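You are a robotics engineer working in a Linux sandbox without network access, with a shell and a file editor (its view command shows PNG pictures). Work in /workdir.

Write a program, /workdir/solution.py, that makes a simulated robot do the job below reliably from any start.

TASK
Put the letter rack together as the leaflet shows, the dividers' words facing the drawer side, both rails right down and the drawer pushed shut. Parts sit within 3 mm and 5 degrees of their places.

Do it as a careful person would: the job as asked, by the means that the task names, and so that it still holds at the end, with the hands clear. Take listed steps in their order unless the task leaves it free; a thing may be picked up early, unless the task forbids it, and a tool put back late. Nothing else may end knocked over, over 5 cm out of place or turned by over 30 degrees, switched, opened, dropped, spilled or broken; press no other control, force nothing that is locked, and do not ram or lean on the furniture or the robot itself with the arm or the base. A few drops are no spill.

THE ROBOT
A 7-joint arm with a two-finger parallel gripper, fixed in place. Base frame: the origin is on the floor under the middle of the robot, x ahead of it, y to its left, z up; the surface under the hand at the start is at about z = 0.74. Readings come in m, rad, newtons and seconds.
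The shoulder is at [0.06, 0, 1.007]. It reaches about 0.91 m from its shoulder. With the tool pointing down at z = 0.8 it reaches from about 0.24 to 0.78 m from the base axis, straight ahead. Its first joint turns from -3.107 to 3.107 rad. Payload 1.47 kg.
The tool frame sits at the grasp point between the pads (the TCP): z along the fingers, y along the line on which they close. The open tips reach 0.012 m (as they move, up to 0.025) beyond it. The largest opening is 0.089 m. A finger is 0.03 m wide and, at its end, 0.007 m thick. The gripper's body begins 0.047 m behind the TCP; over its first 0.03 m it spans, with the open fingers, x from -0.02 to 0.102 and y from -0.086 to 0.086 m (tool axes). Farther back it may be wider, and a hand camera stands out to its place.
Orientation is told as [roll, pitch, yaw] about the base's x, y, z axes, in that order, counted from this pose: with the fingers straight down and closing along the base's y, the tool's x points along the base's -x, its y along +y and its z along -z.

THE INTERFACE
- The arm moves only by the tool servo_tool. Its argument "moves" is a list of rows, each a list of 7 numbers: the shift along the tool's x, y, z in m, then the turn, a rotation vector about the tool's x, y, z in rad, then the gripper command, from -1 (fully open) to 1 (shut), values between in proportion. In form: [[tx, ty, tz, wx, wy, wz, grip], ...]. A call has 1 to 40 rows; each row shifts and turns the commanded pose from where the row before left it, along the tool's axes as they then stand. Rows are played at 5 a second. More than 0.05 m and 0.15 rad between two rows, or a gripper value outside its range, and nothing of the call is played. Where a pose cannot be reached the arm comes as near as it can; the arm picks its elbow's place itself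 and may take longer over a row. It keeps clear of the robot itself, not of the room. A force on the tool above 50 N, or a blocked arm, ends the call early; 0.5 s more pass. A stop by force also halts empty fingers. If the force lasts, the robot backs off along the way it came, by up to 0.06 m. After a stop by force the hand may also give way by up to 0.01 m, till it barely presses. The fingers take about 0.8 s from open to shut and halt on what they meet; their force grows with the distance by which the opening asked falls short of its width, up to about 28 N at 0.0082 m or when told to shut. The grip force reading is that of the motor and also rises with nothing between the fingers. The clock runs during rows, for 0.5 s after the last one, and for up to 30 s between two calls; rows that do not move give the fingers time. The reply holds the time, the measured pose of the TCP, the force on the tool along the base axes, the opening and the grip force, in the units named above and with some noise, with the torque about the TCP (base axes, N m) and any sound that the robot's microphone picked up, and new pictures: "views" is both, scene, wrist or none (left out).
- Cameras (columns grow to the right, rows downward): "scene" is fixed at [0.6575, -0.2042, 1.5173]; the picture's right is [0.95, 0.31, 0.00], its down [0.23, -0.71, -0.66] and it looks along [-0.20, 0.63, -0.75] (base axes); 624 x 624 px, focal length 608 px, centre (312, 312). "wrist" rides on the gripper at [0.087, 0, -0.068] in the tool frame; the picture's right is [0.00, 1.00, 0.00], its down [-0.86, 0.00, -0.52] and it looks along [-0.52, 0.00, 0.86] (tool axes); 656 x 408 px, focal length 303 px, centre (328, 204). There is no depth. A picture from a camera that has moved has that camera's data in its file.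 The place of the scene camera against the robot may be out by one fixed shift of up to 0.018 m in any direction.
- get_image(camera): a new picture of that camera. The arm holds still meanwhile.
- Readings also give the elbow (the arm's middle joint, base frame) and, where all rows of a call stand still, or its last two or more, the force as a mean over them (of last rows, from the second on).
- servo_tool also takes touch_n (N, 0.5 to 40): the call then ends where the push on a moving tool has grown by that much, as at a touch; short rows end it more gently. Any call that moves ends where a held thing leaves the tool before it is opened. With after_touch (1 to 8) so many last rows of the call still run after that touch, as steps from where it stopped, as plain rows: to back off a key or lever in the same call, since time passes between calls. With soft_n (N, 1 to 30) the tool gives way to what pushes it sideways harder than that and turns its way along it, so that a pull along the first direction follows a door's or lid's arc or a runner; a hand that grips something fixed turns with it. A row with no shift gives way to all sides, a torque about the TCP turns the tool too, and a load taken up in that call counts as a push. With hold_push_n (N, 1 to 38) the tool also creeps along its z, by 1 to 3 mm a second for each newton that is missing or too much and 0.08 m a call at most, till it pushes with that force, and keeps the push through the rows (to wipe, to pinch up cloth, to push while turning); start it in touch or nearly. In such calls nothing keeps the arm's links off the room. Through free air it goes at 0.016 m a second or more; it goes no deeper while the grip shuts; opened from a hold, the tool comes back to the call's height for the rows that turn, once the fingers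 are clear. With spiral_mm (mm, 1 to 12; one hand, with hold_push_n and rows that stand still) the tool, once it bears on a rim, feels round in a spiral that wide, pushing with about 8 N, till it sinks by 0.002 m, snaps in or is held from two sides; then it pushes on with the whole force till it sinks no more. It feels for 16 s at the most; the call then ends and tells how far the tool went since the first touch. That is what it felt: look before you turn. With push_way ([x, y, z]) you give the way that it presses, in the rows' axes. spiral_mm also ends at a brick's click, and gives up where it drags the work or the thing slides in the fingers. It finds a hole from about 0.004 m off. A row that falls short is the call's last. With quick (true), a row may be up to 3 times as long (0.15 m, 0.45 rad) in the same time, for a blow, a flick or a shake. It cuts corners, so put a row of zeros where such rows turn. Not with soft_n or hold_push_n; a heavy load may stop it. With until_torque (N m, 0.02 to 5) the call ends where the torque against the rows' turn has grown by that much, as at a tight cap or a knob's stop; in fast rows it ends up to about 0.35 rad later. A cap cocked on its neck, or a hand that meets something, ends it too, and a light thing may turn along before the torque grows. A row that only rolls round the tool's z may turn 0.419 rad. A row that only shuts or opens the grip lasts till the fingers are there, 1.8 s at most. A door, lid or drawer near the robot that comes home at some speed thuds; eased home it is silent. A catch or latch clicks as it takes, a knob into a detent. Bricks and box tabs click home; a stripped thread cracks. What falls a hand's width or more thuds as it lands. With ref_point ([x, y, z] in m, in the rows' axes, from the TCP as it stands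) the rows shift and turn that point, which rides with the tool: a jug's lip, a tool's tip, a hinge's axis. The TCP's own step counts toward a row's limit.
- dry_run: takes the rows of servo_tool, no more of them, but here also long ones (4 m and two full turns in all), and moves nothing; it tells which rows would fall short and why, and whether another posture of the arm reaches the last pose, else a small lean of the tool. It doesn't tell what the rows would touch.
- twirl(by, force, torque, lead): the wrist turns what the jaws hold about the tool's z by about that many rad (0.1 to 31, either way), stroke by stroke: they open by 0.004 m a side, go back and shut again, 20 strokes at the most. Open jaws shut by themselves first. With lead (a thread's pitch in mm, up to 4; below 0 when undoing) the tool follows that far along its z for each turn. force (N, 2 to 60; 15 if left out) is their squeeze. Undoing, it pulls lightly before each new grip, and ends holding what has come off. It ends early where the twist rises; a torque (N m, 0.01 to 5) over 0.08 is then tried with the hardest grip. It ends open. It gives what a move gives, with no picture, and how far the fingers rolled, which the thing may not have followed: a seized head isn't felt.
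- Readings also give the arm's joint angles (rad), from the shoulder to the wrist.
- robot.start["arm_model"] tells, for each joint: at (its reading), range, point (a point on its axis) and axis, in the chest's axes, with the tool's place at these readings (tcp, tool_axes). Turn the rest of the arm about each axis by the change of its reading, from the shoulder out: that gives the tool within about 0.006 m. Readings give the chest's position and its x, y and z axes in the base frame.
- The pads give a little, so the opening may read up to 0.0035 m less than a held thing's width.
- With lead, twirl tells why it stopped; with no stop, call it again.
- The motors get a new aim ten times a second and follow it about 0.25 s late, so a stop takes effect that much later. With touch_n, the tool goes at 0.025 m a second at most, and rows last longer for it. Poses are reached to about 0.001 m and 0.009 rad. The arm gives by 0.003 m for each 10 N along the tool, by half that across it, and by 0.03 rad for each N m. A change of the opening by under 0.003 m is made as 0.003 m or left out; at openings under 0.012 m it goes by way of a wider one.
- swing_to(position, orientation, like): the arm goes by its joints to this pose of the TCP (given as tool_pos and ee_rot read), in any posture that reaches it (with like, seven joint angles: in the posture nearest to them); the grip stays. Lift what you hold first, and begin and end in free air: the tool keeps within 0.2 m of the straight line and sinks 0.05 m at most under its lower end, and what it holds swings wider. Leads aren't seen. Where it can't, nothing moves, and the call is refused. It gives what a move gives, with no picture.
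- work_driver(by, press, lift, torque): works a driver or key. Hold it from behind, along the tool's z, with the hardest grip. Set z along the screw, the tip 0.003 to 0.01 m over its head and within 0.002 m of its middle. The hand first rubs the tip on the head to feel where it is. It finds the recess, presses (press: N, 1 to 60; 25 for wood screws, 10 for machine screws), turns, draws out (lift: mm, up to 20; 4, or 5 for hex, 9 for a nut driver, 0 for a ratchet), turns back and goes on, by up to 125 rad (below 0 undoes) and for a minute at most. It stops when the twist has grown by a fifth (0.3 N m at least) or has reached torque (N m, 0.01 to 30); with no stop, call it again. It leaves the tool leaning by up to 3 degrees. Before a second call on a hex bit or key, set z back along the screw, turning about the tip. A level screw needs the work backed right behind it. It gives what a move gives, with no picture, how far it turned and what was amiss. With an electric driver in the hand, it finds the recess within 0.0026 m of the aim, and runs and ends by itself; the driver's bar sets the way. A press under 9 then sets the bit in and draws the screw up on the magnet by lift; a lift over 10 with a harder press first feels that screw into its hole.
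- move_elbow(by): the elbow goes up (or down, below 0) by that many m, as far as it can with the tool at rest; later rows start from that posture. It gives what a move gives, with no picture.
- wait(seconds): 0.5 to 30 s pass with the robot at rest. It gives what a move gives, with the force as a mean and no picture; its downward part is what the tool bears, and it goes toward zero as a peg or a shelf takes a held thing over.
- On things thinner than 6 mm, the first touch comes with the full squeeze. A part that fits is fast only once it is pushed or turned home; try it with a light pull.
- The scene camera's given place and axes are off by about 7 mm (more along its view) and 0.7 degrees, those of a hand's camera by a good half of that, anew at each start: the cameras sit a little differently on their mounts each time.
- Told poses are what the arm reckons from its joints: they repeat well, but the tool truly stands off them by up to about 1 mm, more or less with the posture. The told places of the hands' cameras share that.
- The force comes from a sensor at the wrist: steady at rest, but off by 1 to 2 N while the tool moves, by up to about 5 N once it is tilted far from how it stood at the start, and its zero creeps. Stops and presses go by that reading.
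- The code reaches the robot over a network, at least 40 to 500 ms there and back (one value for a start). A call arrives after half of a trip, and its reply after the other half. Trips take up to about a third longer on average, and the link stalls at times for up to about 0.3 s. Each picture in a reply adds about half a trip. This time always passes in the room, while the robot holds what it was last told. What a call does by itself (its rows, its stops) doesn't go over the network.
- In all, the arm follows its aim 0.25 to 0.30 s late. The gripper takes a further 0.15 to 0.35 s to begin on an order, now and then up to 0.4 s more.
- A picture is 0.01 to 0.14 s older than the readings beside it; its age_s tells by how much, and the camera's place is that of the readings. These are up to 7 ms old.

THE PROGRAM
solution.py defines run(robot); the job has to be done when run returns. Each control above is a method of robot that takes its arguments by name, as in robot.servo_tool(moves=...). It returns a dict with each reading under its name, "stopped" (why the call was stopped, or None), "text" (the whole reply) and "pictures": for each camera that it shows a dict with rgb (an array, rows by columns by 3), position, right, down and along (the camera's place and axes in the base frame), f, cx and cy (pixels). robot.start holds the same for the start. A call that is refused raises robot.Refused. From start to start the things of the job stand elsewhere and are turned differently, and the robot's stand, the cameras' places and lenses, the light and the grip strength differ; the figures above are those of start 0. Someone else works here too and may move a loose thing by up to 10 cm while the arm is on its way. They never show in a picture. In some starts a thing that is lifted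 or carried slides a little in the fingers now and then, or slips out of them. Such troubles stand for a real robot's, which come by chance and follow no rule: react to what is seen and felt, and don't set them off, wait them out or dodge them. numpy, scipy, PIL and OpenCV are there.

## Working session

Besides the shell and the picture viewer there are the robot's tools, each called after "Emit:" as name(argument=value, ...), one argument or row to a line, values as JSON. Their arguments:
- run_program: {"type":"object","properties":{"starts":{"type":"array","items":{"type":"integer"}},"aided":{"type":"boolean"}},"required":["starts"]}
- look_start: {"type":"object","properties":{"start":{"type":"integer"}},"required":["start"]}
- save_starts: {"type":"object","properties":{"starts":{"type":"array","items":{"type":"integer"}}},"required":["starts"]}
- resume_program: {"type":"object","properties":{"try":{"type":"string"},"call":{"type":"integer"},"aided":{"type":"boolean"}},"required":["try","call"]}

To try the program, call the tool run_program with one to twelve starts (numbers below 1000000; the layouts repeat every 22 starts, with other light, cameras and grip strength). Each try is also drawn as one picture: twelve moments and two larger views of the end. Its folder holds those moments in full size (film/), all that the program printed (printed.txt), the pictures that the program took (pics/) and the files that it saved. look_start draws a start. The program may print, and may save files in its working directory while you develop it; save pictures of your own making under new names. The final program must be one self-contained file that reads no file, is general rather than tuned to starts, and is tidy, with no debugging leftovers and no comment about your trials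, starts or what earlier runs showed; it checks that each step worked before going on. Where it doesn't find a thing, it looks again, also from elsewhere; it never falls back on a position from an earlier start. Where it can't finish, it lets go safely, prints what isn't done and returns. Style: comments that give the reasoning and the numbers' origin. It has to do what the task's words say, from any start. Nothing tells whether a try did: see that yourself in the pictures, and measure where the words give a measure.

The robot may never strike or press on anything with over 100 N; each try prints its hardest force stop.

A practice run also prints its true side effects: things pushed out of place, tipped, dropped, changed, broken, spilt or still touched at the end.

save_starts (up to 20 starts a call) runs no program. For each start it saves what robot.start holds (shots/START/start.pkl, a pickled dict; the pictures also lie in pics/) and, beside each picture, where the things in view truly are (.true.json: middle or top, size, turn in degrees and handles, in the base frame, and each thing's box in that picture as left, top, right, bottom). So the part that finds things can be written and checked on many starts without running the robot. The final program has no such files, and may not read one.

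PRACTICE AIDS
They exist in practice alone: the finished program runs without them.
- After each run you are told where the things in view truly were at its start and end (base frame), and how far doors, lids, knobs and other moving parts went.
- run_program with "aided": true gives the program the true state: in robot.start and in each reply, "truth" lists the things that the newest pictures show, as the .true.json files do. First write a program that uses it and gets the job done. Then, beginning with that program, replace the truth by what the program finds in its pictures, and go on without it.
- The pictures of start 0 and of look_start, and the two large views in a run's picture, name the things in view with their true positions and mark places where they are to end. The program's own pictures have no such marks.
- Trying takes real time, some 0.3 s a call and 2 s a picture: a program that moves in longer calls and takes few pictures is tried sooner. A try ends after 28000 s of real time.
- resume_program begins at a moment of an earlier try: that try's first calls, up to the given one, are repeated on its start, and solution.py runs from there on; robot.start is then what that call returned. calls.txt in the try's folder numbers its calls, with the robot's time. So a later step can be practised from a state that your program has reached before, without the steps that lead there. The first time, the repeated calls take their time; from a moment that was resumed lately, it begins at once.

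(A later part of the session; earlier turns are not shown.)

```bash
cd /workdir; cat src/f_bench.py
```

```text
# ----------------------------------------------------------------------------
# The bench: what stands where, how to find it, and how to get round it.
# ----------------------------------------------------------------------------

TABLE = 0.74                                  # the table's height, as the task gives it
RACK_TOP = 0.175                              # the tallest divider ends 164 mm above it
HIGH = TABLE + 0.35                           # where the hand may swing freely
TOPPLED = 6 * DEG                             # a standing divider has up to 3 degrees of play

# An edge fit finds a thing from 2 or 3 mm off; these starts widen that to 10 mm or 4 degrees.
ROUND_ABOUT = [shift(radius * MM * np.cos(angle), radius * MM * np.sin(angle)) @ turn(z=yaw * DEG)
               for radius, count, yaws in ((0, 1, [0]), (4, 6, [0, 3, -3]), (8, 12, [0]))
               for yaw in yaws for angle in np.arange(count) * 2 * np.pi / count]
# A board's long edges fit wherever it is along its length, so there it may be farther off.
ROUND_ABOUT += [shift(sign * x * MM) for x in (12, 16, 20, 24) for sign in (1, -1)]


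class Bench:
    def __init__(self, robot):
        self.arm = Arm(robot)
        self.eyes = Eyes(robot.start["pictures"]["wrist"], self.arm.tool)
        self.wood = self.floor = None
        self.table = TABLE
        # The scene camera is aimed at the work, which tells where to look first.
        scene = robot.start["pictures"]["scene"]
        way = np.array(scene["along"])
        self.ahead = self.arm.bearing(scene["position"] + way * (TABLE - scene["position"][2]) / way[2])[0]
        self.middle = self.arm.radial(self.ahead, 0.55, TABLE)[:3, 3]

        rail, tray = rail_shape(), tray_shape()
        self.base = Thing("base", base_shape())
        self.dividers = [make_divider(colour, y) for colour, y in zip(DIVIDER_TOPS, SLOT_YS)]
        self.rails = [make_rail(name, rail, x) for name, x in zip(("first rail", "second rail"), RAIL_XS)]
        self.drawer, self.cup = make_drawer(), make_cup()
        self.trays = [Thing("divider tray", tray), Thing("fittings tray", tray)]
        self.parts = [*self.dividers, *self.rails, self.drawer, self.cup]         # in the leaflet's order
        self.things = self.eyes.things = [self.base, *self.parts, *self.trays]
        self.seats = self.base.riders         # the parts that are in their places
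        self.waiting = {}                     # the dividers that are in their tray, with their poses on it
        self.read = set()                     # the dividers whose words are known to be on the -y face
        self.unsure = False                   # whether things may have moved unseen
        self.askew = False                    # whether the load may have moved in the fingers

    @property
    def load(self):
        return next((part for part in self.parts if part.held), None)

    @property
    def next_part(self):
        return self.load or next((part for part in self.parts if part not in self.seats), None)

    def lose(self, thing):
        """Note that a thing has to be looked for, round the place where it was."""
        if thing.at is not None:
            thing.last = thing.place(self.arm.tool)[:3, 3]
        thing.at, thing.held = None, False
        self.read.discard(thing)

    def standing(self, spare=()):
        """The things that are known to be on the table, but for the spared ones."""
        return [t for t in self.things if t.at is not None and not t.held and t not in spare]

    # -- getting about --------------------------------------------------------

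    def room(self, tool, opening, spare=(), limit=20 * MM):
        """The least gap between the hand with its load and all else but the spared things."""
        moving = [(tool, hand_shape(round(opening / MM)))]
        moving += [(tool @ t.at, t.shape) for t in self.things if t.held and t not in spare]
        for place, shape in moving:
            limit = min(limit, carry(place, shape.skin)[:, 2].min() - self.table)
            for thing in self.standing(spare):
                limit = thing.shape.apart(shape, inverse(thing.at) @ place, limit)
        return limit

    def lowest(self, tool):
        """The height over the table of the lowest point of the hand and its load."""
        shapes = [(tool, hand_shape(0))] + [(tool @ t.at, t.shape) for t in self.things if t.held]
        return min(carry(place, shape.skin)[:, 2].min() for place, shape in shapes) - self.table

    def raised(self, polar, z):
        """The same polar pose at another height, moved in or out until it is within reach."""
        polar = np.r_[polar[:2], z, polar[3:]]
        while self.arm.folded(self.arm.from_polar(polar)):
            polar[1] += 5 * MM
        while self.arm.slack(self.arm.from_polar(polar)) < 6 * MM and polar[1] > 0.3:
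            polar[1] -= 5 * MM
        return polar

    def within_reach(self, T):
        polar = self.arm.to_polar(T)
        return self.arm.from_polar(self.raised(polar, polar[2]))

    def routes(self, start, end, levels):
        """Ways between two polar poses: at each level direct, or round a corner."""
        for level in levels:
            up, down = self.raised(start, max(level, start[2])), self.raised(end, max(level, end[2]))
            for turning, drawing in ((0.5, 0.5), (0.7, 0), (1, 0), (0.3, 1), (0, 1)):
                corner = up + (down - up) * [turning, drawing, 1, 0.5, 0.5, drawing]
                stops = [start, up, self.raised(corner, max(up[2], down[2])), down, end]
                path = []
                for a, b in zip(stops, stops[1:]):
                    # Rows of 25 mm or 0.12 rad at most, the arc round the shoulder included.
                    count = int(np.ceil(size((b - a) * [0.7, 1, 1, 0.25, 0.25, 0.22]) / 0.025))
                    path += [self.arm.from_polar(a + (b - a) * (k + 1) / count) for k in range(count)]
                yield path

    def route(self, goal):
        """A free way to a pose. Things may have been moved unseen, so the empty hand goes
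        far only above everything. A load is carried no higher than it has to be."""
        arm = self.arm
        change = between(arm.aim, goal)
        level = min(arm.aim[2, 3], goal[2, 3])
        far = size(change[:3]) > 0.13 or size(change[3:]) > 0.5
        if far and not self.load or self.unsure or any(thing.at is None for thing in self.things):
            level = max(T[2, 3] + RACK_TOP + 5 * MM - self.lowest(T) for T in (arm.aim, goal))
        # A load that has slid may hang 25 mm lower than is known.
        margin = (45 if self.load and self.askew else 20) * MM
        ends = [(T, self.room(T, arm.opening, limit=margin) - 1.5 * MM) for T in (arm.aim, goal)]

        def free(T):
            """The ends may be tight; from there on the gap has to grow."""
            needed = min(margin, *(room + 0.3 * size((T - end)[:2, 3]) for end, room in ends))
            return arm.slack(T) > 2 * MM and self.room(T, arm.opening, limit=margin) >= needed

        for path in self.routes(arm.to_polar(arm.aim), arm.to_polar(goal), level + 0.003 * np.arange(10) ** 2):
            if all(map(free, path)):
                return path
        raise Trouble("there is no free way for the hand")

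    def travel(self, goal):
        """Go to a pose. Down among the things, or with a load, the hand feels its way."""
        arm, path = self.arm, self.route(goal)
        if path and (arm.twisted and not self.load or not arm.can_follow(path)):
            # Leaning far out and back again, the wrist or the shoulder can flip over; a swing undoes that.
            print("  UNWIND", np.array(arm.reply["joint angles"]), arm.to_polar(goal)) #D
            self.rise()
            arm.unwind(HIGH)
            path = self.route(goal)
            if not arm.can_follow(path):
                raise Trouble("the arm's joints do not allow the way")
        for wary, stretch in groupby(path, lambda T: bool(self.load) or self.lowest(T) < RACK_TOP):
            if not (arm.feel(*stretch, force=8, pace=35 * MM) if wary else arm.move(*stretch, pace=35 * MM)):
                self.unsure = "left the tool" not in arm.stopped
                raise Trouble(f"the hand was stopped on its way ({arm.stopped})")

    def rise(self):
        """Go straight up, out of everything's way."""
        self.arm.move(self.within_reach(shift(z=max(0, HIGH - self.arm.aim[2, 3])) @ self.arm.aim))

    # -- looking --------------------------------------------------------------

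    def look(self):
        self.arm.rest(views="wrist")
        view = View(self.arm.reply["pictures"]["wrist"], self.arm.tool, self.arm.opening)
        return view if self.wood is None else view.balance(self.wood)

    def viewpoint(self, point, distance, spin, lean):
        """The tool's pose that has the point in the picture, clear of the fingers and their
        load. They lean outward by lean, or by as much more as the reach demands."""
        direction, out = self.arm.bearing(point)
        in_hand = carry(self.eyes.lens, distance * np.array([0.45 * bool(self.load), -0.1, 1]))
        for extra in np.arange(0, 0.9, 0.05):
            goal = self.arm.from_polar([direction, out, point[2], 0, -lean - extra, spin]) @ shift(*-in_hand)
            if self.arm.slack(goal) > 20 * MM:
                break
        return self.within_reach(shift(z=max(0, RACK_TOP + 5 * MM - self.lowest(goal))) @ goal)

    def look_at(self, point, distance, spin=0.0, lean=0.0):
        self.travel(self.viewpoint(point, distance, spin, lean))
        return self.look()

    def look_from(self, point, distance, side):
        """A picture of a point, with the camera as far to one side of it as it can get."""
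        goals = [self.viewpoint(point, distance, spin, lean)
                 for spin in np.arange(-2.4, 2.5, 0.3) for lean in (0, 0.2)]
        goals = [T for T in goals if self.arm.bearing(T[:3, 3])[1] > 0.27]
        self.travel(max(goals, key=lambda T: (T @ self.eyes.lens)[:3, 3] @ side))
        return self.look()

    def look_round(self, point, distance, spins):
        """Pictures of a point from several sides, beginning with the nearest."""
        spin = self.arm.to_polar(self.arm.aim)[5]
        return [self.look_at(point, distance, each) for each in sorted(spins, reverse=bool(spin > 0))]

    def survey(self, distance=0.68):
        """Three pictures of the table, side by side, from high enough to clear all on it."""
        start = self.arm.bearing(self.arm.tool[:3, 3])[0]
        views = []
        for offset in sorted((-0.5, 0.0, 0.5), reverse=bool(start > self.ahead)):
            point = self.arm.radial(self.ahead + offset, distance, self.table)[:3, 3]
            views.append(self.look_at(point, 0.44, lean=0.6))
        if self.wood is None:
            # The middle rows of these pictures show mostly bare table.
            self.wood = np.median(np.concatenate([v.raw[200:300, 220:440].reshape(-1, 3) for v in views]), 0)
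        return [view.balance(self.wood) for view in views]

    # -- finding --------------------------------------------------------------

    def footings(self, thing):
        """The heights (mm) at which a thing may stand, its usual one first."""
        if thing not in self.parts:
            return [0]
        return [TRAY_FLOOR + (thing in self.dividers), 0, BASE_TOP - RECESS_DEPTH]

    def leeway(self, thing):
        if tilt(thing.at) > TOPPLED:
            return ANYHOW / 3
        return UPRIGHT if thing in self.dividers + self.rails else STANDING

    def upright_guesses(self, thing, views, middle, reach, footings, tries=3):
        """Poses, with their scores, in which a thing may stand round middle."""
        twins = [t for t in self.standing([thing]) if t.shape is thing.shape]
        guesses = []
        for footing in footings:
            level = np.r_[middle[:2], self.table + footing * MM]
            for place, score in self.eyes.search(thing.shape, views, level, reach, tries + len(twins)):
                if score > 0.2 and all(size(place[:2, 3] - twin.at[:2, 3]) > 15 * MM for twin in twins):
                    guesses.append((place, score))
        # Dividers hide much of the base, but the first of them tells where it is.
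        for rider, seat in list(thing.riders.items())[:1]:
            for place, score in self.upright_guesses(rider, views, middle, reach + 0.06, [seat[2, 3] / MM], 1):
                guesses += [(place @ turn(z=flip) @ inverse(seat), score) for flip in (0, np.pi)]
        return guesses

    def sunk(self, points):
        """How deep points lie under the table's top, or more than 5 mm inside the base."""
        depth = self.table - points[..., 2]
        if self.base.at is None:
            return depth
        return np.maximum(depth, -self.base.shape.bounds.gap(carry(inverse(self.base.at), points)) - 5 * MM)

    def all_guesses(self, thing, views, middle, reach):
        """The same for a thing that may also have fallen, the likeliest first."""
        guesses = self.upright_guesses(thing, views, middle, reach, self.footings(thing))
        if thing in self.parts:
            masks = [self.floor.mask(view) for view in views]
            guesses += self.eyes.hunt(thing.shape, views, masks, self.floor.space(middle, reach), self.sunk, 12)
        return sorted(guesses, key=lambda guess: -guess[1])

    def confirm(self, thing, views, guesses, leeway=None):
        """Fit each guess to the edges and keep the best, if it is good. True finds have
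        shares of 0.7 and more and scores from 0.4; false ones stay under half of that."""
        before, found = thing.at, []
        for thing.at, score in guesses:
            loose = {thing: self.leeway(thing) if leeway is None else leeway}
            share = self.eyes.fit(loose, views, (6, 4, 3, 2, 1.5))[0]
            # A plain underside fits about as well as the top, but things seldom land upside down.
            found.append((score * (0.7 if tilt(thing.at) > 135 * DEG else 1), share, thing.at))
        # A fit that is half good may have caught on the neighbours of the right edges.
        for score, share, thing.at in sorted(found, key=lambda entry: -entry[1])[:1]:
            if 0.25 < share < 0.65 and leeway is not ROUGH:
                found.append((score, self.measure(thing, views, self.leeway(thing), 0.65), thing.at))
        score, share, thing.at = max(found, key=lambda entry: entry[0] * entry[1], default=(0, 0, None))
        print(f"  confirm {thing.name}: {np.round(sorted(m * q for m, q, _ in found)[:-5:-1], 2)} {score:.2f} {share:.2f}") #D
        if score * share < (0.3 if thing is self.base and not self.seats else 0.22) or share < 0.5:
            thing.at = before
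            return False
        return True

    def spot(self, thing, views, middle, reach, tries=3, leeway=None):
        """Search the views for a thing that stands as usual round middle."""
        guesses = self.upright_guesses(thing, views, middle, reach, self.footings(thing)[:1], tries)
        return self.confirm(thing, views, guesses, leeway)

    def measure(self, thing, views, leeway, enough, starts=ROUND_ABOUT):
        """Fit a thing from its known pose and, while too few edges agree, from poses round
        about it. Gives the share of those that agree."""
        known, found = thing.at, []
        for start in starts:
            thing.at = known @ start
            share = self.eyes.fit({thing: leeway}, views)[0]
            # Each doubt of the known pose has to be earned.
            found.append((share - 0.1 * bool(found), share, thing.at))
            if share > enough:
                break
        _, share, thing.at = max(found, key=lambda entry: entry[0])
        print(f"    measure {thing.name} {share:.2f} ({len(found)}: {found[0][1]:.2f})", between(known, thing.at) / UNITS) #D
        return share

    def calibrate(self, views):
        """Find how the camera sits on the hand from views of the base from all round."""
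        base, eyes = self.base, self.eyes
        rough, leeway = levelled(base.at, TABLE), STANDING + [0, 0, 2 * MM, 0, 0, 0]

        def corners(view):
            return eyes.project(view, carry(base.at, base.shape.bounds.corners))[0]

        # The views may differ by more than an edge fit can bridge, so each is first searched by itself.
        sightings = [(view, corners(view)) for view in views if self.spot(base, [view], rough[:3, 3], 0.05, 2, ROUGH)]

        def misses(numbers):
            eyes.mount, base.at = numbers[:7] * MOUNT, rough @ step(numbers[7:] * leeway)
            apart = [(corners(view) - pixels)[view.contains(pixels)].ravel() for view, pixels in sightings]
            return np.concatenate([numbers, *apart])

        misses(least_squares(misses, np.zeros(13), loss="soft_l1").x)
        print(f"  seed {len(sightings)} {np.round(eyes.mount / MM, 1)}") #D
        base.at = levelled(base.at, TABLE)
        share = eyes.fit({base: leeway}, views, (6, 4, 3, 2, 1.5, 1.5), calibrate=True)[0]
        print(f"  calibrate {share:.2f} {np.round(self.eyes.mount / MM, 1)} table {self.base.at[2, 3]:.4f}") #D
        if share < 0.7:
            eyes.mount = np.zeros(7)
            self.lose(base)
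            raise Trouble("the pictures of the base do not agree")
        self.table = self.middle[2] = base.at[2, 3]

    def find_all(self):
        """Find the base, calibrate the camera on it, then find the trays and what they hold."""
        self.arm.unwind(HIGH)
        views = self.survey()
        if not any(self.spot(self.base, [view], self.middle, 0.35, 2, ROUGH)
                   for view in (views[1], views[0], views[2])):
            views = self.survey(0.55)
            if not any(self.spot(self.base, [view], self.middle, 0.45, 3, ROUGH) for view in views):
                raise Trouble("the base is not to be seen")
        rounds = self.look_round(carry(self.base.at, [0, 0, BASE_TOP * MM]), 0.34, (-1.9, 0, 1.9))
        self.calibrate(views + rounds)
        # Seen from the robot, the dividers are left of the base, the other parts right.
        direction = self.arm.bearing(self.base.at[:3, 3])[0]
        left, right = (self.arm.radial(direction + side, 0.66, self.table)[:3, 3] for side in (0.5, -0.5))
        tray = self.trays[1]
        # In the second round it is known what hides what.
        for thing in [tray, *self.parts] * 2:
            if thing.at is None:
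                inside = thing not in self.dividers and tray.at is not None
                thing.last = left if thing in self.dividers else tray.at[:3, 3] if inside else right
                self.spot(thing, views, thing.last, 0.16 if inside else 0.25)
        self.floor = Floor(self.eyes, views + rounds, self.middle)

    def hints(self, thing):
        """Where to look for a lost thing: where it was, then where a survey suggests."""
        points = [thing.last]
        yield thing.last
        for place, _ in self.all_guesses(thing, self.survey(0.6), self.middle, 0.5):
            if len(points) < 3 and all(size((place[:3, 3] - point)[:2]) > 0.08 for point in points):
                points.append(place[:3, 3])
                yield points[-1]

    def find(self, thing):
        if not self.load:
            self.arm.open_to(FULL_OPENING)
        for point in self.hints(thing):
            views = self.look_round(np.r_[point[:2], self.table + 30 * MM], 0.36, (-1.8, 0, 1.8))
            guesses = self.all_guesses(thing, views, point, 0.2)
            if self.confirm(thing, views, guesses, ANYHOW if thing in self.parts else STANDING):
                break
        else:
            raise Trouble(f"the {thing.name} is not to be seen")
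        print(f"  found {thing.name}", (thing.at[:3, 3] - thing.last) / MM, (thing.at[2, 3] - self.table) / MM, tilt(thing.at) / DEG) #D
        if tilt(thing.at) < TOPPLED / 2:
            thing.at = levelled(thing.at, thing.at[2, 3])
        if thing in self.waiting:
            self.follow(thing)
        if thing is self.cup:
            self.tell_ends(views)

    def tell_ends(self, views):
        """The cup's outline is the same both ways up, but at its open end the rim is a quarter
        brighter than the middle, or more. If that is not the top, turn the cup's pose over
        and tell that it was wrong."""
        cup, vote = self.cup, 0
        rings = np.array([point for radius in (CUP_R - 1.7, 16) for point, _ in ring(0, 0, 0, radius)]) * MM
        for view in views:
            for sign, end in ((1, cup.at @ shift(z=CUP_TOP * MM)), (-1, cup.at)):
                eye = carry(inverse(end), self.eyes.camera(view)[:3, 3])
                points = carry(end, rings)
                seen = self.eyes.in_sight(view, points, self.things).reshape(2, -1).all(0)
                if sign * eye[2] > 0.25 * size(eye) and seen.mean() > 0.5:
                    rim, middle = sample(view.rgb, self.eyes.project(view, points)[0])[:, 1].reshape(2, -1)
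                    print(f"    cup end {sign} facing {abs(eye[2]) / size(eye):.2f} rim {np.log(rim / middle)[seen].mean():.3f}") #D
                    vote += sign * np.clip(np.log(rim / middle)[seen].mean() - 0.1, -0.15, 0.15)
        if vote < 0:
            cup.at = cup.at @ shift(z=CUP_TOP * MM) @ turn(y=np.pi)
        return vote >= 0

    def face_robot(self, part):
        """Of a flat part's two like poses, take the one whose -y side is toward the robot."""
        if part.at[:2, 1] @ (part.at[:2, 3] - self.arm.shoulder[:2]) < 0:
            part.at = part.at @ turn(z=np.pi)

    def in_tray(self, divider):
        """Whether a divider stands at the height of its tray's grooves."""
        return tilt(divider.at) < TOPPLED and abs((divider.at[2, 3] - self.table) / MM - TRAY_FLOOR - 1) < 3.5

    def place_tray(self):
        """The dividers' tray hardly shows against the table, but it lies under their row,
        with its middle 12 mm behind theirs."""
        row = [divider for divider in self.dividers if self.in_tray(divider)] or self.dividers
        self.face_robot(row[0])
        middle = np.mean([divider.at[:2, 3] for divider in row], 0)
        tray = self.trays[0]
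        tray.at = shift(*middle, self.table) @ turn(z=heading(row[0].at)) @ shift(y=12 * MM)
        self.waiting = {divider: inverse(tray.at) @ divider.at for divider in row}

    def follow(self, divider):
        """A divider that has moved but still stands in its groove has taken the tray along."""
        tray = self.trays[0]
        expected = tray.at @ self.waiting[divider]
        if not self.in_tray(divider):
            del self.waiting[divider]
        elif size((divider.at - expected)[:2, 3]) > 10 * MM:
            tray.at = levelled(divider.like(expected) @ inverse(self.waiting[divider]), self.table)
            self.unsure = True

    def review(self):
        """Look whether all things still are where they were."""
        if not self.load:
            self.rise()
            self.arm.unwind(HIGH)
        views = self.survey(0.62)
        self.unsure = False
        for thing in self.standing([*self.seats, self.trays[0]]):
            if self.measure(thing, views, self.leeway(thing), 0.6) < 0.55:
                self.lose(thing)
```

```bash
cd /workdir; cat src/e_kit.py src/g_setup.py src/z_dev.py
```

```text
# ----------------------------------------------------------------------------
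# The kit: where each part goes, how it can be held, and how it can rest.
# ----------------------------------------------------------------------------

Hold = namedtuple("Hold", "pose width")       # the tool in a part's frame; the part's width there
APPROACH, RELEASE = 16 * MM, 8 * MM           # by how much more than that the fingers open
LEANS = range(-136, 137, 8)

RECESS = np.array([RECESS_X, RECESS_Y, 0]) * MM
MOUTH_X = sum(MOUTH_XS) / 2
DRAWER_SEAT = shift(MOUTH_X * MM, (-BASE_Y - DRAWER_FACE) * MM, MOUTH_ZS[0] * MM)


def grasp(x, y, z, width, spin, lean=0, beyond=0, frame=np.eye(4)):
    """The fingertips round a point, or so far beyond it (mm). spin turns the camera from +x;
    lean tilts the wrist away from the camera's side (degrees)."""
    tips = frame @ shift(x * MM, y * MM, z * MM) @ turn(z=spin * DEG) @ turn(y=-lean * DEG) @ OUTWARD
    return Hold(tips @ shift(z=beyond * MM - tip_length(width * MM)), width * MM)


def pinches(points, width, spins=(0, 180), beyond=0):
    return [grasp(*point, width, spin, lean, beyond) for point in points for lean in LEANS for spin in spins]


def edge_holds(frames, width, corners):
    """Holds for a board that lies flat: the pads take two edges that run along a frame's x.
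    Their low corners, at the x given for each lean, stay 0.5 mm above what it lies on."""
    return [grasp(x - 15 * np.cos(lean * DEG), 0, 15 * np.sin(lean * DEG) - 2.5, width, spin, sign * lean,
                  frame=frame @ turn(x=face * np.pi / 2))
            for lean, x in corners for frame in frames for face in (1, -1) for spin, sign in ((180, 1), (0, -1))]


def both_ends(z):
    return [shift(z=z * MM) @ turn(z=end) for end in (0, np.pi)]


def board_rests(on_end):
    """A flat board is set up in two stages: by its edges onto one end, then by its faces."""
    return [[turn(y=on_end), turn(y=-on_end)], [turn(x=np.pi / 2), turn(x=-np.pi / 2)]]


class Part(Thing):
    def __init__(self, name, shape, seats, grasps, holds, rests, short=np.eye(4)):
        super().__init__(name, shape)
        self.seats = seats                    # the like poses that it may have on the base
        self.short = short                    # the shift from those to where it is let go
        self.grasps = grasps                  # the holds by which it is put in, the best first
        self.holds = grasps + holds           # all holds
        # Its attitudes on the table, each with the number of stages to standing upright.
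        self.rests = []
        for stage, attitudes in enumerate([[np.eye(4)], *rests]):
            for attitude in attitudes:
                points = carry(attitude, shape.skin)
                low, high = points.min(0), points.max(0)
                self.rests.append((stage, shift(*-(low + high)[:2] / 2, -low[2]) @ attitude))


def make_divider(colour, slot_y):
    top = DIVIDER_TOPS[colour]
    # More than 24 mm down, the flare of the fingers would meet the taller neighbour.
    grasps = [grasp(0, 0, top - 24, 6, spin) for spin in (180, 0)]
    holds = pinches([(x, 0, top - 22) for x in (0, -28, 28)] + [(x, 0, 24) for x in (-66, 66)], 6)
    holds += edge_holds(both_ends(26), 28, [(45, 59), (35, 60), (0, 79)])
    # Where no ear can be reached, it is first moved by its tab.
    holds += edge_holds([turn(y=-np.pi / 2)], 80, [(0, 8), (40, 3)]) + edge_holds([turn(y=np.pi / 2)], 80, [(40, -3)])
    # Only the lowest one balances on the end of an ear; the others rest on ear and crown.
    on_end = np.pi / 2 + np.arctan2(82 - 42.5, top - 3.5 - 40) * (top > 80)
    return Part(f"{colour} divider", divider_shape(colour, top),
                [shift(SLOT_X * MM, slot_y * MM, (BASE_TOP - TAB) * MM)], grasps, holds, board_rests(on_end))


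def make_rail(name, shape, x):
    # Beside the tall dividers the hand may have to keep to the rail's front end, or lean.
    grasps = [grasp(along, 0, RAIL_TOP - 15, 6, spin, lean)
              for lean in (0, 10, 20, 30) for along in (0, -12, 12, -24, 24, -36, 36) for spin in (0, 180)]
    holds = pinches([(0, 0, 22)] + [(sign * x, 0, z) for x, z in ((40, 22), (36, 33), (57, 24)) for sign in (1, -1)], 6)
    holds += edge_holds(both_ends(RAIL_TOP / 2), RAIL_TOP, [(45, 0), (35, 0), (0, 15), (45, 54), (0, 80)])
    seats = [shift(x * MM, 0, BASE_TOP * MM) @ turn(z=yaw) for yaw in (np.pi / 2, -np.pi / 2)]
    # The fingers would meet the dividers' ears, so a rail is let go 9 mm high.
    return Part(name, shape, seats, grasps, holds, board_rests(np.pi / 2), shift(z=9 * MM))


def make_drawer():
    # It is held by its sides near the front, and so can be slid in till 44 mm are left.
    grasps = [grasp(0, -13 + 0.4 * lean, 9 + 0.26 * lean, 50, spin, lean)
              for lean in (0, 10, 20) for spin in (90, -90)]
    holds = pinches([(0, y, z) for y in (-10, 25) for z in (6, 16)], 50, (90, -90))
    # Hemmed in, it can still be taken by a wall.
    holds += pinches([(x, 12, 12) for x in (-23.5, 23.5)], 3, (90, -90)) + pinches([(0, DRAWER_BACK - 2.4, 12)], 4.7)
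    return Part("drawer", drawer_shape(), [DRAWER_SEAT], grasps, holds, [[turn(x=-np.pi / 2)]], shift(y=-44 * MM))


def make_cup():
    # It often stands beyond the reach of the upright hand.
    grasps = [grasp(0, 0, CUP_TOP - 20, 2 * CUP_R, 0, lean, 10) for lean in range(0, 51, 5)]
    holds = pinches([(0, 0, CUP_TOP - 25), (0, 0, 25)], 2 * CUP_R, beyond=8)
    floor = shift(*RECESS + (BASE_TOP - RECESS_DEPTH) * MM * UP)
    return Part("pen cup", cup_shape(), [floor @ turn(z=yaw * DEG) for yaw in range(0, 360, 20)],
                grasps, holds, [[turn(y=-np.pi / 2), turn(y=np.pi / 2)]])


# ----------------------------------------------------------------------------
# Step 1: the base must stand within easy reach, with room for the drawer.
# ----------------------------------------------------------------------------

UPRIGHT_REACH = 0.695                         # how far out a divider can be lifted upright
MOST_PULLS = 5                                # for any one part; one or two in all do as a rule


def floor_plan(xs, ys):
    """An oblong's corners and points along its sides, as places counted from the recess."""
    sides = oblong(xs, ys, 0)
    return flat(np.vstack([along(sides, 30)[0], np.array(sides)[:, 0] * MM]) - RECESS)


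BASE_PLAN = floor_plan((-BASE_X, BASE_X), (-BASE_Y, BASE_Y))
# The floor space of the whole drawer in front of its opening, with a finger on each side.
DRAWER_PLAN = floor_plan((MOUTH_X - 48, MOUTH_X + 48), (-BASE_Y - 108, -BASE_Y))


def trail(facing, way):
    """Where the base's x points after its recess was drawn along a short way. It swings
    like a trailer; 0.1 m is the mean arm of the friction under it."""
    lever = facing * flat(RECESS)
    return facing * np.exp(1j * (lever.conj() * way).imag / (0.1 ** 2 + abs(lever) ** 2))


class Setup(Bench):
    def __init__(self, robot):
        super().__init__(robot)
        self.pulls = Counter()                # by the number of parts that were in place
        self.aside = False                    # whether the base is kept out of a fallen part's way

    def tray_pull(self):
        """The shift of the dividers' tray that brings all of them within upright reach."""
        bearings = [self.arm.bearing(divider.at[:3, 3]) for divider in self.waiting]
        direction, distance = max(bearings, key=lambda bearing: bearing[1], default=(0, 0))
        return carry(turn(z=direction), [min(0, UPRIGHT_REACH - distance), 0, 0])

    def room_for_base(self, later):
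        """The free floor: now, or later, with the next part taken and the dividers' tray drawn in."""
        bodies = [(t.at, t.shape) for t in self.standing([self.base, *self.seats, later and self.next_part])]
        return self.floor.room(bodies + [(shift(*later * self.tray_pull()) @ self.trays[0].at, self.trays[0].shape)])

    def base_place(self):
        """The recess's place and the base's direction, as arrays of one."""
        return flat(carry(self.base.at, [RECESS])), np.exp([1j * heading(self.base.at)])

    def want_of_room(self, recess, facing, room, margin):
        """By how much (m) places for the base fall short of what the other steps need."""
        body, way = (recess[:, None] + facing[:, None] * plan for plan in (BASE_PLAN, DRAWER_PLAN))
        shoulder = flat(self.arm.shoulder)
        out = abs(way - shoulder)
        # Beyond 0.58 m the leaning hand is near the end of its reach, and the upright one
        # beyond 0.72 m; inside 0.22 m the arm is folded too tightly.
        wants = [abs(body.mean(1) - shoulder) - 0.58, out.max(1) - 0.72, 0.22 - out.min(1),
                 10 * MM - room(body).min(1), 10 * MM - room(way).min(1)]
        # The wrist cannot turn far enough to put the drawer in from the far side.
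        away = np.angle(1j * facing / (way.mean(1) - shoulder))
        wants.append(0.1 * (abs(away) - SPIN_LIMIT + 0.2))
        return sum((want + margin).clip(0) for want in wants)

    def cramped(self):
        if self.aside or self.drawer in self.seats or self.pulls[len(self.seats)] >= MOST_PULLS:
            return False
        # A place that was good enough to begin with is not given up for a small want.
        margin = -8 * MM * bool(self.seats)
        return self.want_of_room(*self.base_place(), self.room_for_base(later=True), margin)[0] > 0

    def plan_pull(self, shunned=None):
        """The first of the fewest straight pulls that bring the base to a roomy place, and
        0.15 m from a shunned point; none at all if it cannot be placed better."""
        now, free = self.room_for_base(later=False), self.room_for_base(later=True)

        def then(places):
            return free(places) if shunned is None else np.minimum(free(places), abs(places - flat(shunned)) - 0.15)

        recess, facing = self.base_place()
        tight = min(now(recess + facing * BASE_PLAN).min(), 12 * MM) - 3 * MM
        first, gone = np.zeros(1, complex), np.zeros(1)
        best = self.want_of_room(recess, facing, then, 20 * MM)[0] - 5 * MM, 0
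        ways = 10 * MM * np.exp(1j * np.arange(24) * 15 * DEG)
        for number in range(4):
            way = np.tile(ways, len(recess))
            recess, facing, first, gone = (each.repeat(len(ways)) for each in (recess, facing, first, gone))
            # Pushed backward, a trailer swings out to either side.
            clear, ends = abs(np.angle(way / facing / flat(RECESS))) < 125 * DEG, []
            for count in range(1, 17):
                recess, facing, gone = recess + way, trail(facing, way), gone + abs(way)
                # The swing is known to about 3 degrees, so the gap has to grow on the way.
                gap = now(recess[:, None] + facing[:, None] * BASE_PLAN).min(1)
                clear &= gap > (tight + 0.08 * gone).clip(max=15 * MM)
                if count % 2 == 0:
                    ends.append([each[clear] for each in (recess, facing, first if number else count * way, gone)])
            recess, facing, first, gone = map(np.concatenate, zip(*ends))
            cost = self.want_of_room(recess, facing, then, 20 * MM) + 0.02 * gone + 5 * MM * number
            # Of ends that are much alike only the best goes on to a further pull.
            order = np.argsort(cost)
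            kinds = np.round(recess[order] / 0.02) + 1000 * np.round(np.angle(facing[order]) / 0.15)
            order = order[np.sort(np.unique(kinds, return_index=True)[1])[:400]]
            recess, facing, first, gone = (each[order] for each in (recess, facing, first, gone))
            if len(order) and cost[order[0]] < best[0]:
                best = cost[order[0]], first[0]
                print(f"  pull {number + 1}: {np.round(first[0] / MM)} cost {best[0] / MM:.0f} gone {gone[0] / MM:.0f}") #D
            if best[0] < 5 * MM * (number + 2):
                break
        return np.array([best[1].real, best[1].imag, 0])

    def bring_base(self, shunned=None):
        """Draw the base along by its recess, with the shut fingers as a pin in it.
        Tells whether there was a better place for it."""
        arm, base = self.arm, self.base
        self.pulls[len(self.seats)] += 1
        way = self.plan_pull(shunned)
        if not way.any():
            return False
        # The tips, 30 by 13 mm, have 14 mm of play across and 8 mm along their width.
        play = 12 * MM * way / size(way)
        floor = carry(base.at, RECESS + (BASE_TOP - RECESS_DEPTH) * MM * UP)
        spins = sorted((np.pi / 2, -np.pi / 2), key=lambda spin: abs(spin - arm.to_polar(arm.aim)[5]))
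        pins = self.pins(floor, [(0, -lean, spin) for lean in np.arange(0, 0.7, 0.05) for spin in spins], [base])
        pin = next((pin for pin in pins if self.clear_run(pin, way + play, [base, *self.seats])), None)
        if pin is None:
            raise Trouble("the base is out of reach")
        arm.open_to(0)
        self.travel(shift(z=25 * MM) @ pin)
        arm.rest()
        touched = not arm.feel(shift(z=-5 * MM) @ pin, force=4, pace=2 * MM)
        print("  pin", touched, (arm.tool[2, 3] - pin[2, 3]) / MM) #D
        if not touched or abs(arm.tool[2, 3] - pin[2, 3]) > RECESS_DEPTH / 2 * MM:
            self.lose(base)
            raise Trouble("the fingers did not find the base's recess")
        self.drag(shift(*way + play) @ pin)
        gone = ((arm.tool - pin)[:3, 3] - play) * [1, 1, 0]
        for _ in range(10):
            facing = np.exp(1j * heading(base.at))
            swing = turn(z=np.angle(trail(facing, flat(gone) / 10) / facing))
            base.at = shift(*gone / 10) @ base.at @ shift(*RECESS) @ swing @ shift(*-RECESS)
        arm.move(shift(*-play / 3 + 5 * MM * UP) @ arm.aim, shift(z=35 * MM) @ arm.aim)
        guess = base.at #D
        view = self.look_at(carry(base.at, [0, 0, BASE_TOP * MM]), 0.3, arm.to_polar(arm.aim)[5])
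        if not self.spot(base, [view], base.at[:3, 3], 0.15, 2):
            self.lose(base)
            raise Trouble("the base did not come along")
        print("  against the guess", between(guess, base.at) / UNITS) #D
        return True

    def pins(self, point, attitudes, spare=()):
        """The poses, of the given leans and spins, in which the shut tips can come down on a point."""
        for attitude in attitudes:
            pin = self.arm.from_polar([*self.arm.bearing(point), point[2], *attitude]) @ shift(z=-tip_length(0))
            # Of leaning tips, one edge comes down first.
            pin = shift(z=point[2] - carry(pin, hand_shape(0).skin)[:, 2].min()) @ pin
            if self.clear_run(pin, 25 * MM * UP, spare):
                yield pin

    def clear_run(self, pin, way, spare):
        """Whether the shut hand can go straight on from a pose, past all but the spared things."""
        path = (shift(*share * way) @ pin for share in np.linspace(0, 1, 2 + int(size(way) / (8 * MM))))
        return all(self.arm.reaches(T) and self.room(T, 0, spare) > 4 * MM for T in path)

    def drag(self, goal):
        """Pull on to the goal. The recess is shallow, so the tips are kept on its floor, but
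        lightly: the harder they press, the more the base judders. It slides at about 10 N;
        a brief jolt is no reason to end, a standstill is."""
        arm = self.arm
        while True:
            start = arm.tool
            there = arm.move(shift(*(goal - arm.aim)[:2, 3]) @ arm.aim, pace=2.5 * MM, hold_push_n=3, touch_n=25)
            print("    pulled", arm.stopped and arm.stopped[:20], arm.force, (arm.tool - start)[:3, 3] / MM) #D
            arm.aim = arm.tool
            if there or size((arm.tool - start)[:2, 3]) < 2 * MM or abs((arm.tool - goal)[2, 3]) > 5 * MM:
                return


import pickle, sys, time, traceback, builtins, glob, os
_log=open('dev.txt','w'); _calls=[]; _print=builtins.print
np.set_printoptions(linewidth=200,suppress=True,precision=3)
def print(*a):
    _print('%3d'%len(_calls),*a,file=_log,flush=True)
class _Robot:
    def __init__(s,r): s.r=r; s.start=r.start; s.Refused=r.Refused
    def __getattr__(s,n):
        def f(**k):
            r=getattr(s.r,n)(**k); _calls.append((n,k,r)); return r
        return f
_run=run; _jobs=[]; _init=Job.__init__; _fits=[]
def _i(s,r):
    if r.start['t']>0:
        st=pickle.load(open('/workdir/shots/0/start.pkl','rb'))
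        r.start={**st,**r.start,'pictures':st['pictures']}
    _init(s,r); _jobs.append(s)
Job.__init__=_i
_look=Job.look
def _l(s):
    v=_look(s); v.call=len(_calls); return v
_lose=Job.lose
def _lo(s,t):
    print('  LOSE',t.name,'held' if t.held else '', None if t.at is None else (t.place(s.arm.tool)[:3,3]-[0,0,s.table])/MM); _lose(s,t)
Job.lose=_lo
Job.look=_l
_fit=Eyes.fit
def _f(s,loose,views,*a,**k):
    before={t.name:(None if t.at is None else t.at.copy(),t.held) for t in s.things}
    q=_fit(s,loose,views,*a,**k)
    _fits.append(dict(call=len(_calls),views=[v.call for v in views],loose={t.name:l for t,l in loose.items()},before=before,after={t.name:(None if t.at is None else t.at.copy(),t.held) for t in s.things},seats={t.name:v for t,v in s.things[0].riders.items()},mount=s.mount.copy(),q=q,args=(a,k)))
    return q
Eyes.fit=_f
def run(robot):
    t0=time.time()
    try: _run(_Robot(robot))
    except Exception: print(traceback.format_exc()); _print('CRASH')
    j=_jobs[0]
    print('real %.0f cpu %.0f sim %.0f'%(time.time()-t0,time.process_time(),j.arm.reply['t']),'FINISHED' if j.finished else 'unfinished')
    pickle.dump(dict(start=robot.start,calls=_calls,fits=_fits,wood=j.wood,lens=j.eyes.lens,things={t.name:(t.at,t.held) for t in j.things}),open('log.pkl','wb'))
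exec(open('/workdir/w/state.py').read())
def _do(s,action,a):
    r=s.arm.reply
    pickle.dump(dump_state(s),open('check_%.1f_%d.pkl'%(r['t'],round(r['tool_pos'][0]*1e4)),'wb'))
    print('STEP',action.__name__,*[getattr(x,'name',x) for x in a if not isinstance(x,dict)],'t',r['t'])
Job.announce=_do
_w=Job.work
def _work(s):
    r=s.arm.robot.start
    if r['t']>0:
        def miss(f):
            t_,x_=map(float,os.path.basename(f)[6:-4].split('_')); return abs(t_-r['t'])/10+abs(x_-r['tool_pos'][0]*1e4)/10
        hits=[(f,pickle.load(open(f,'rb'))) for f in sorted(glob.glob('/workdir/runs/*/check_*.pkl'),key=miss)[:20] if not any(b in f for b in ('/032_','/033_','/034_'))]
        hits=[(f,c) for f,c in hits if 'arm' in c and abs(between(c['arm']['aim'],s.arm.tool)/UNITS).max()<4]
        f,c=hits[0]
        print('resumed',f,r['t'],between(c['arm']['aim'],s.arm.tool)/UNITS)
        load_state(s,c)
    _w(s)
Job.work=_work
if os.path.exists('/workdir/w/drill.py'): exec(open('/workdir/w/drill.py').read())
```

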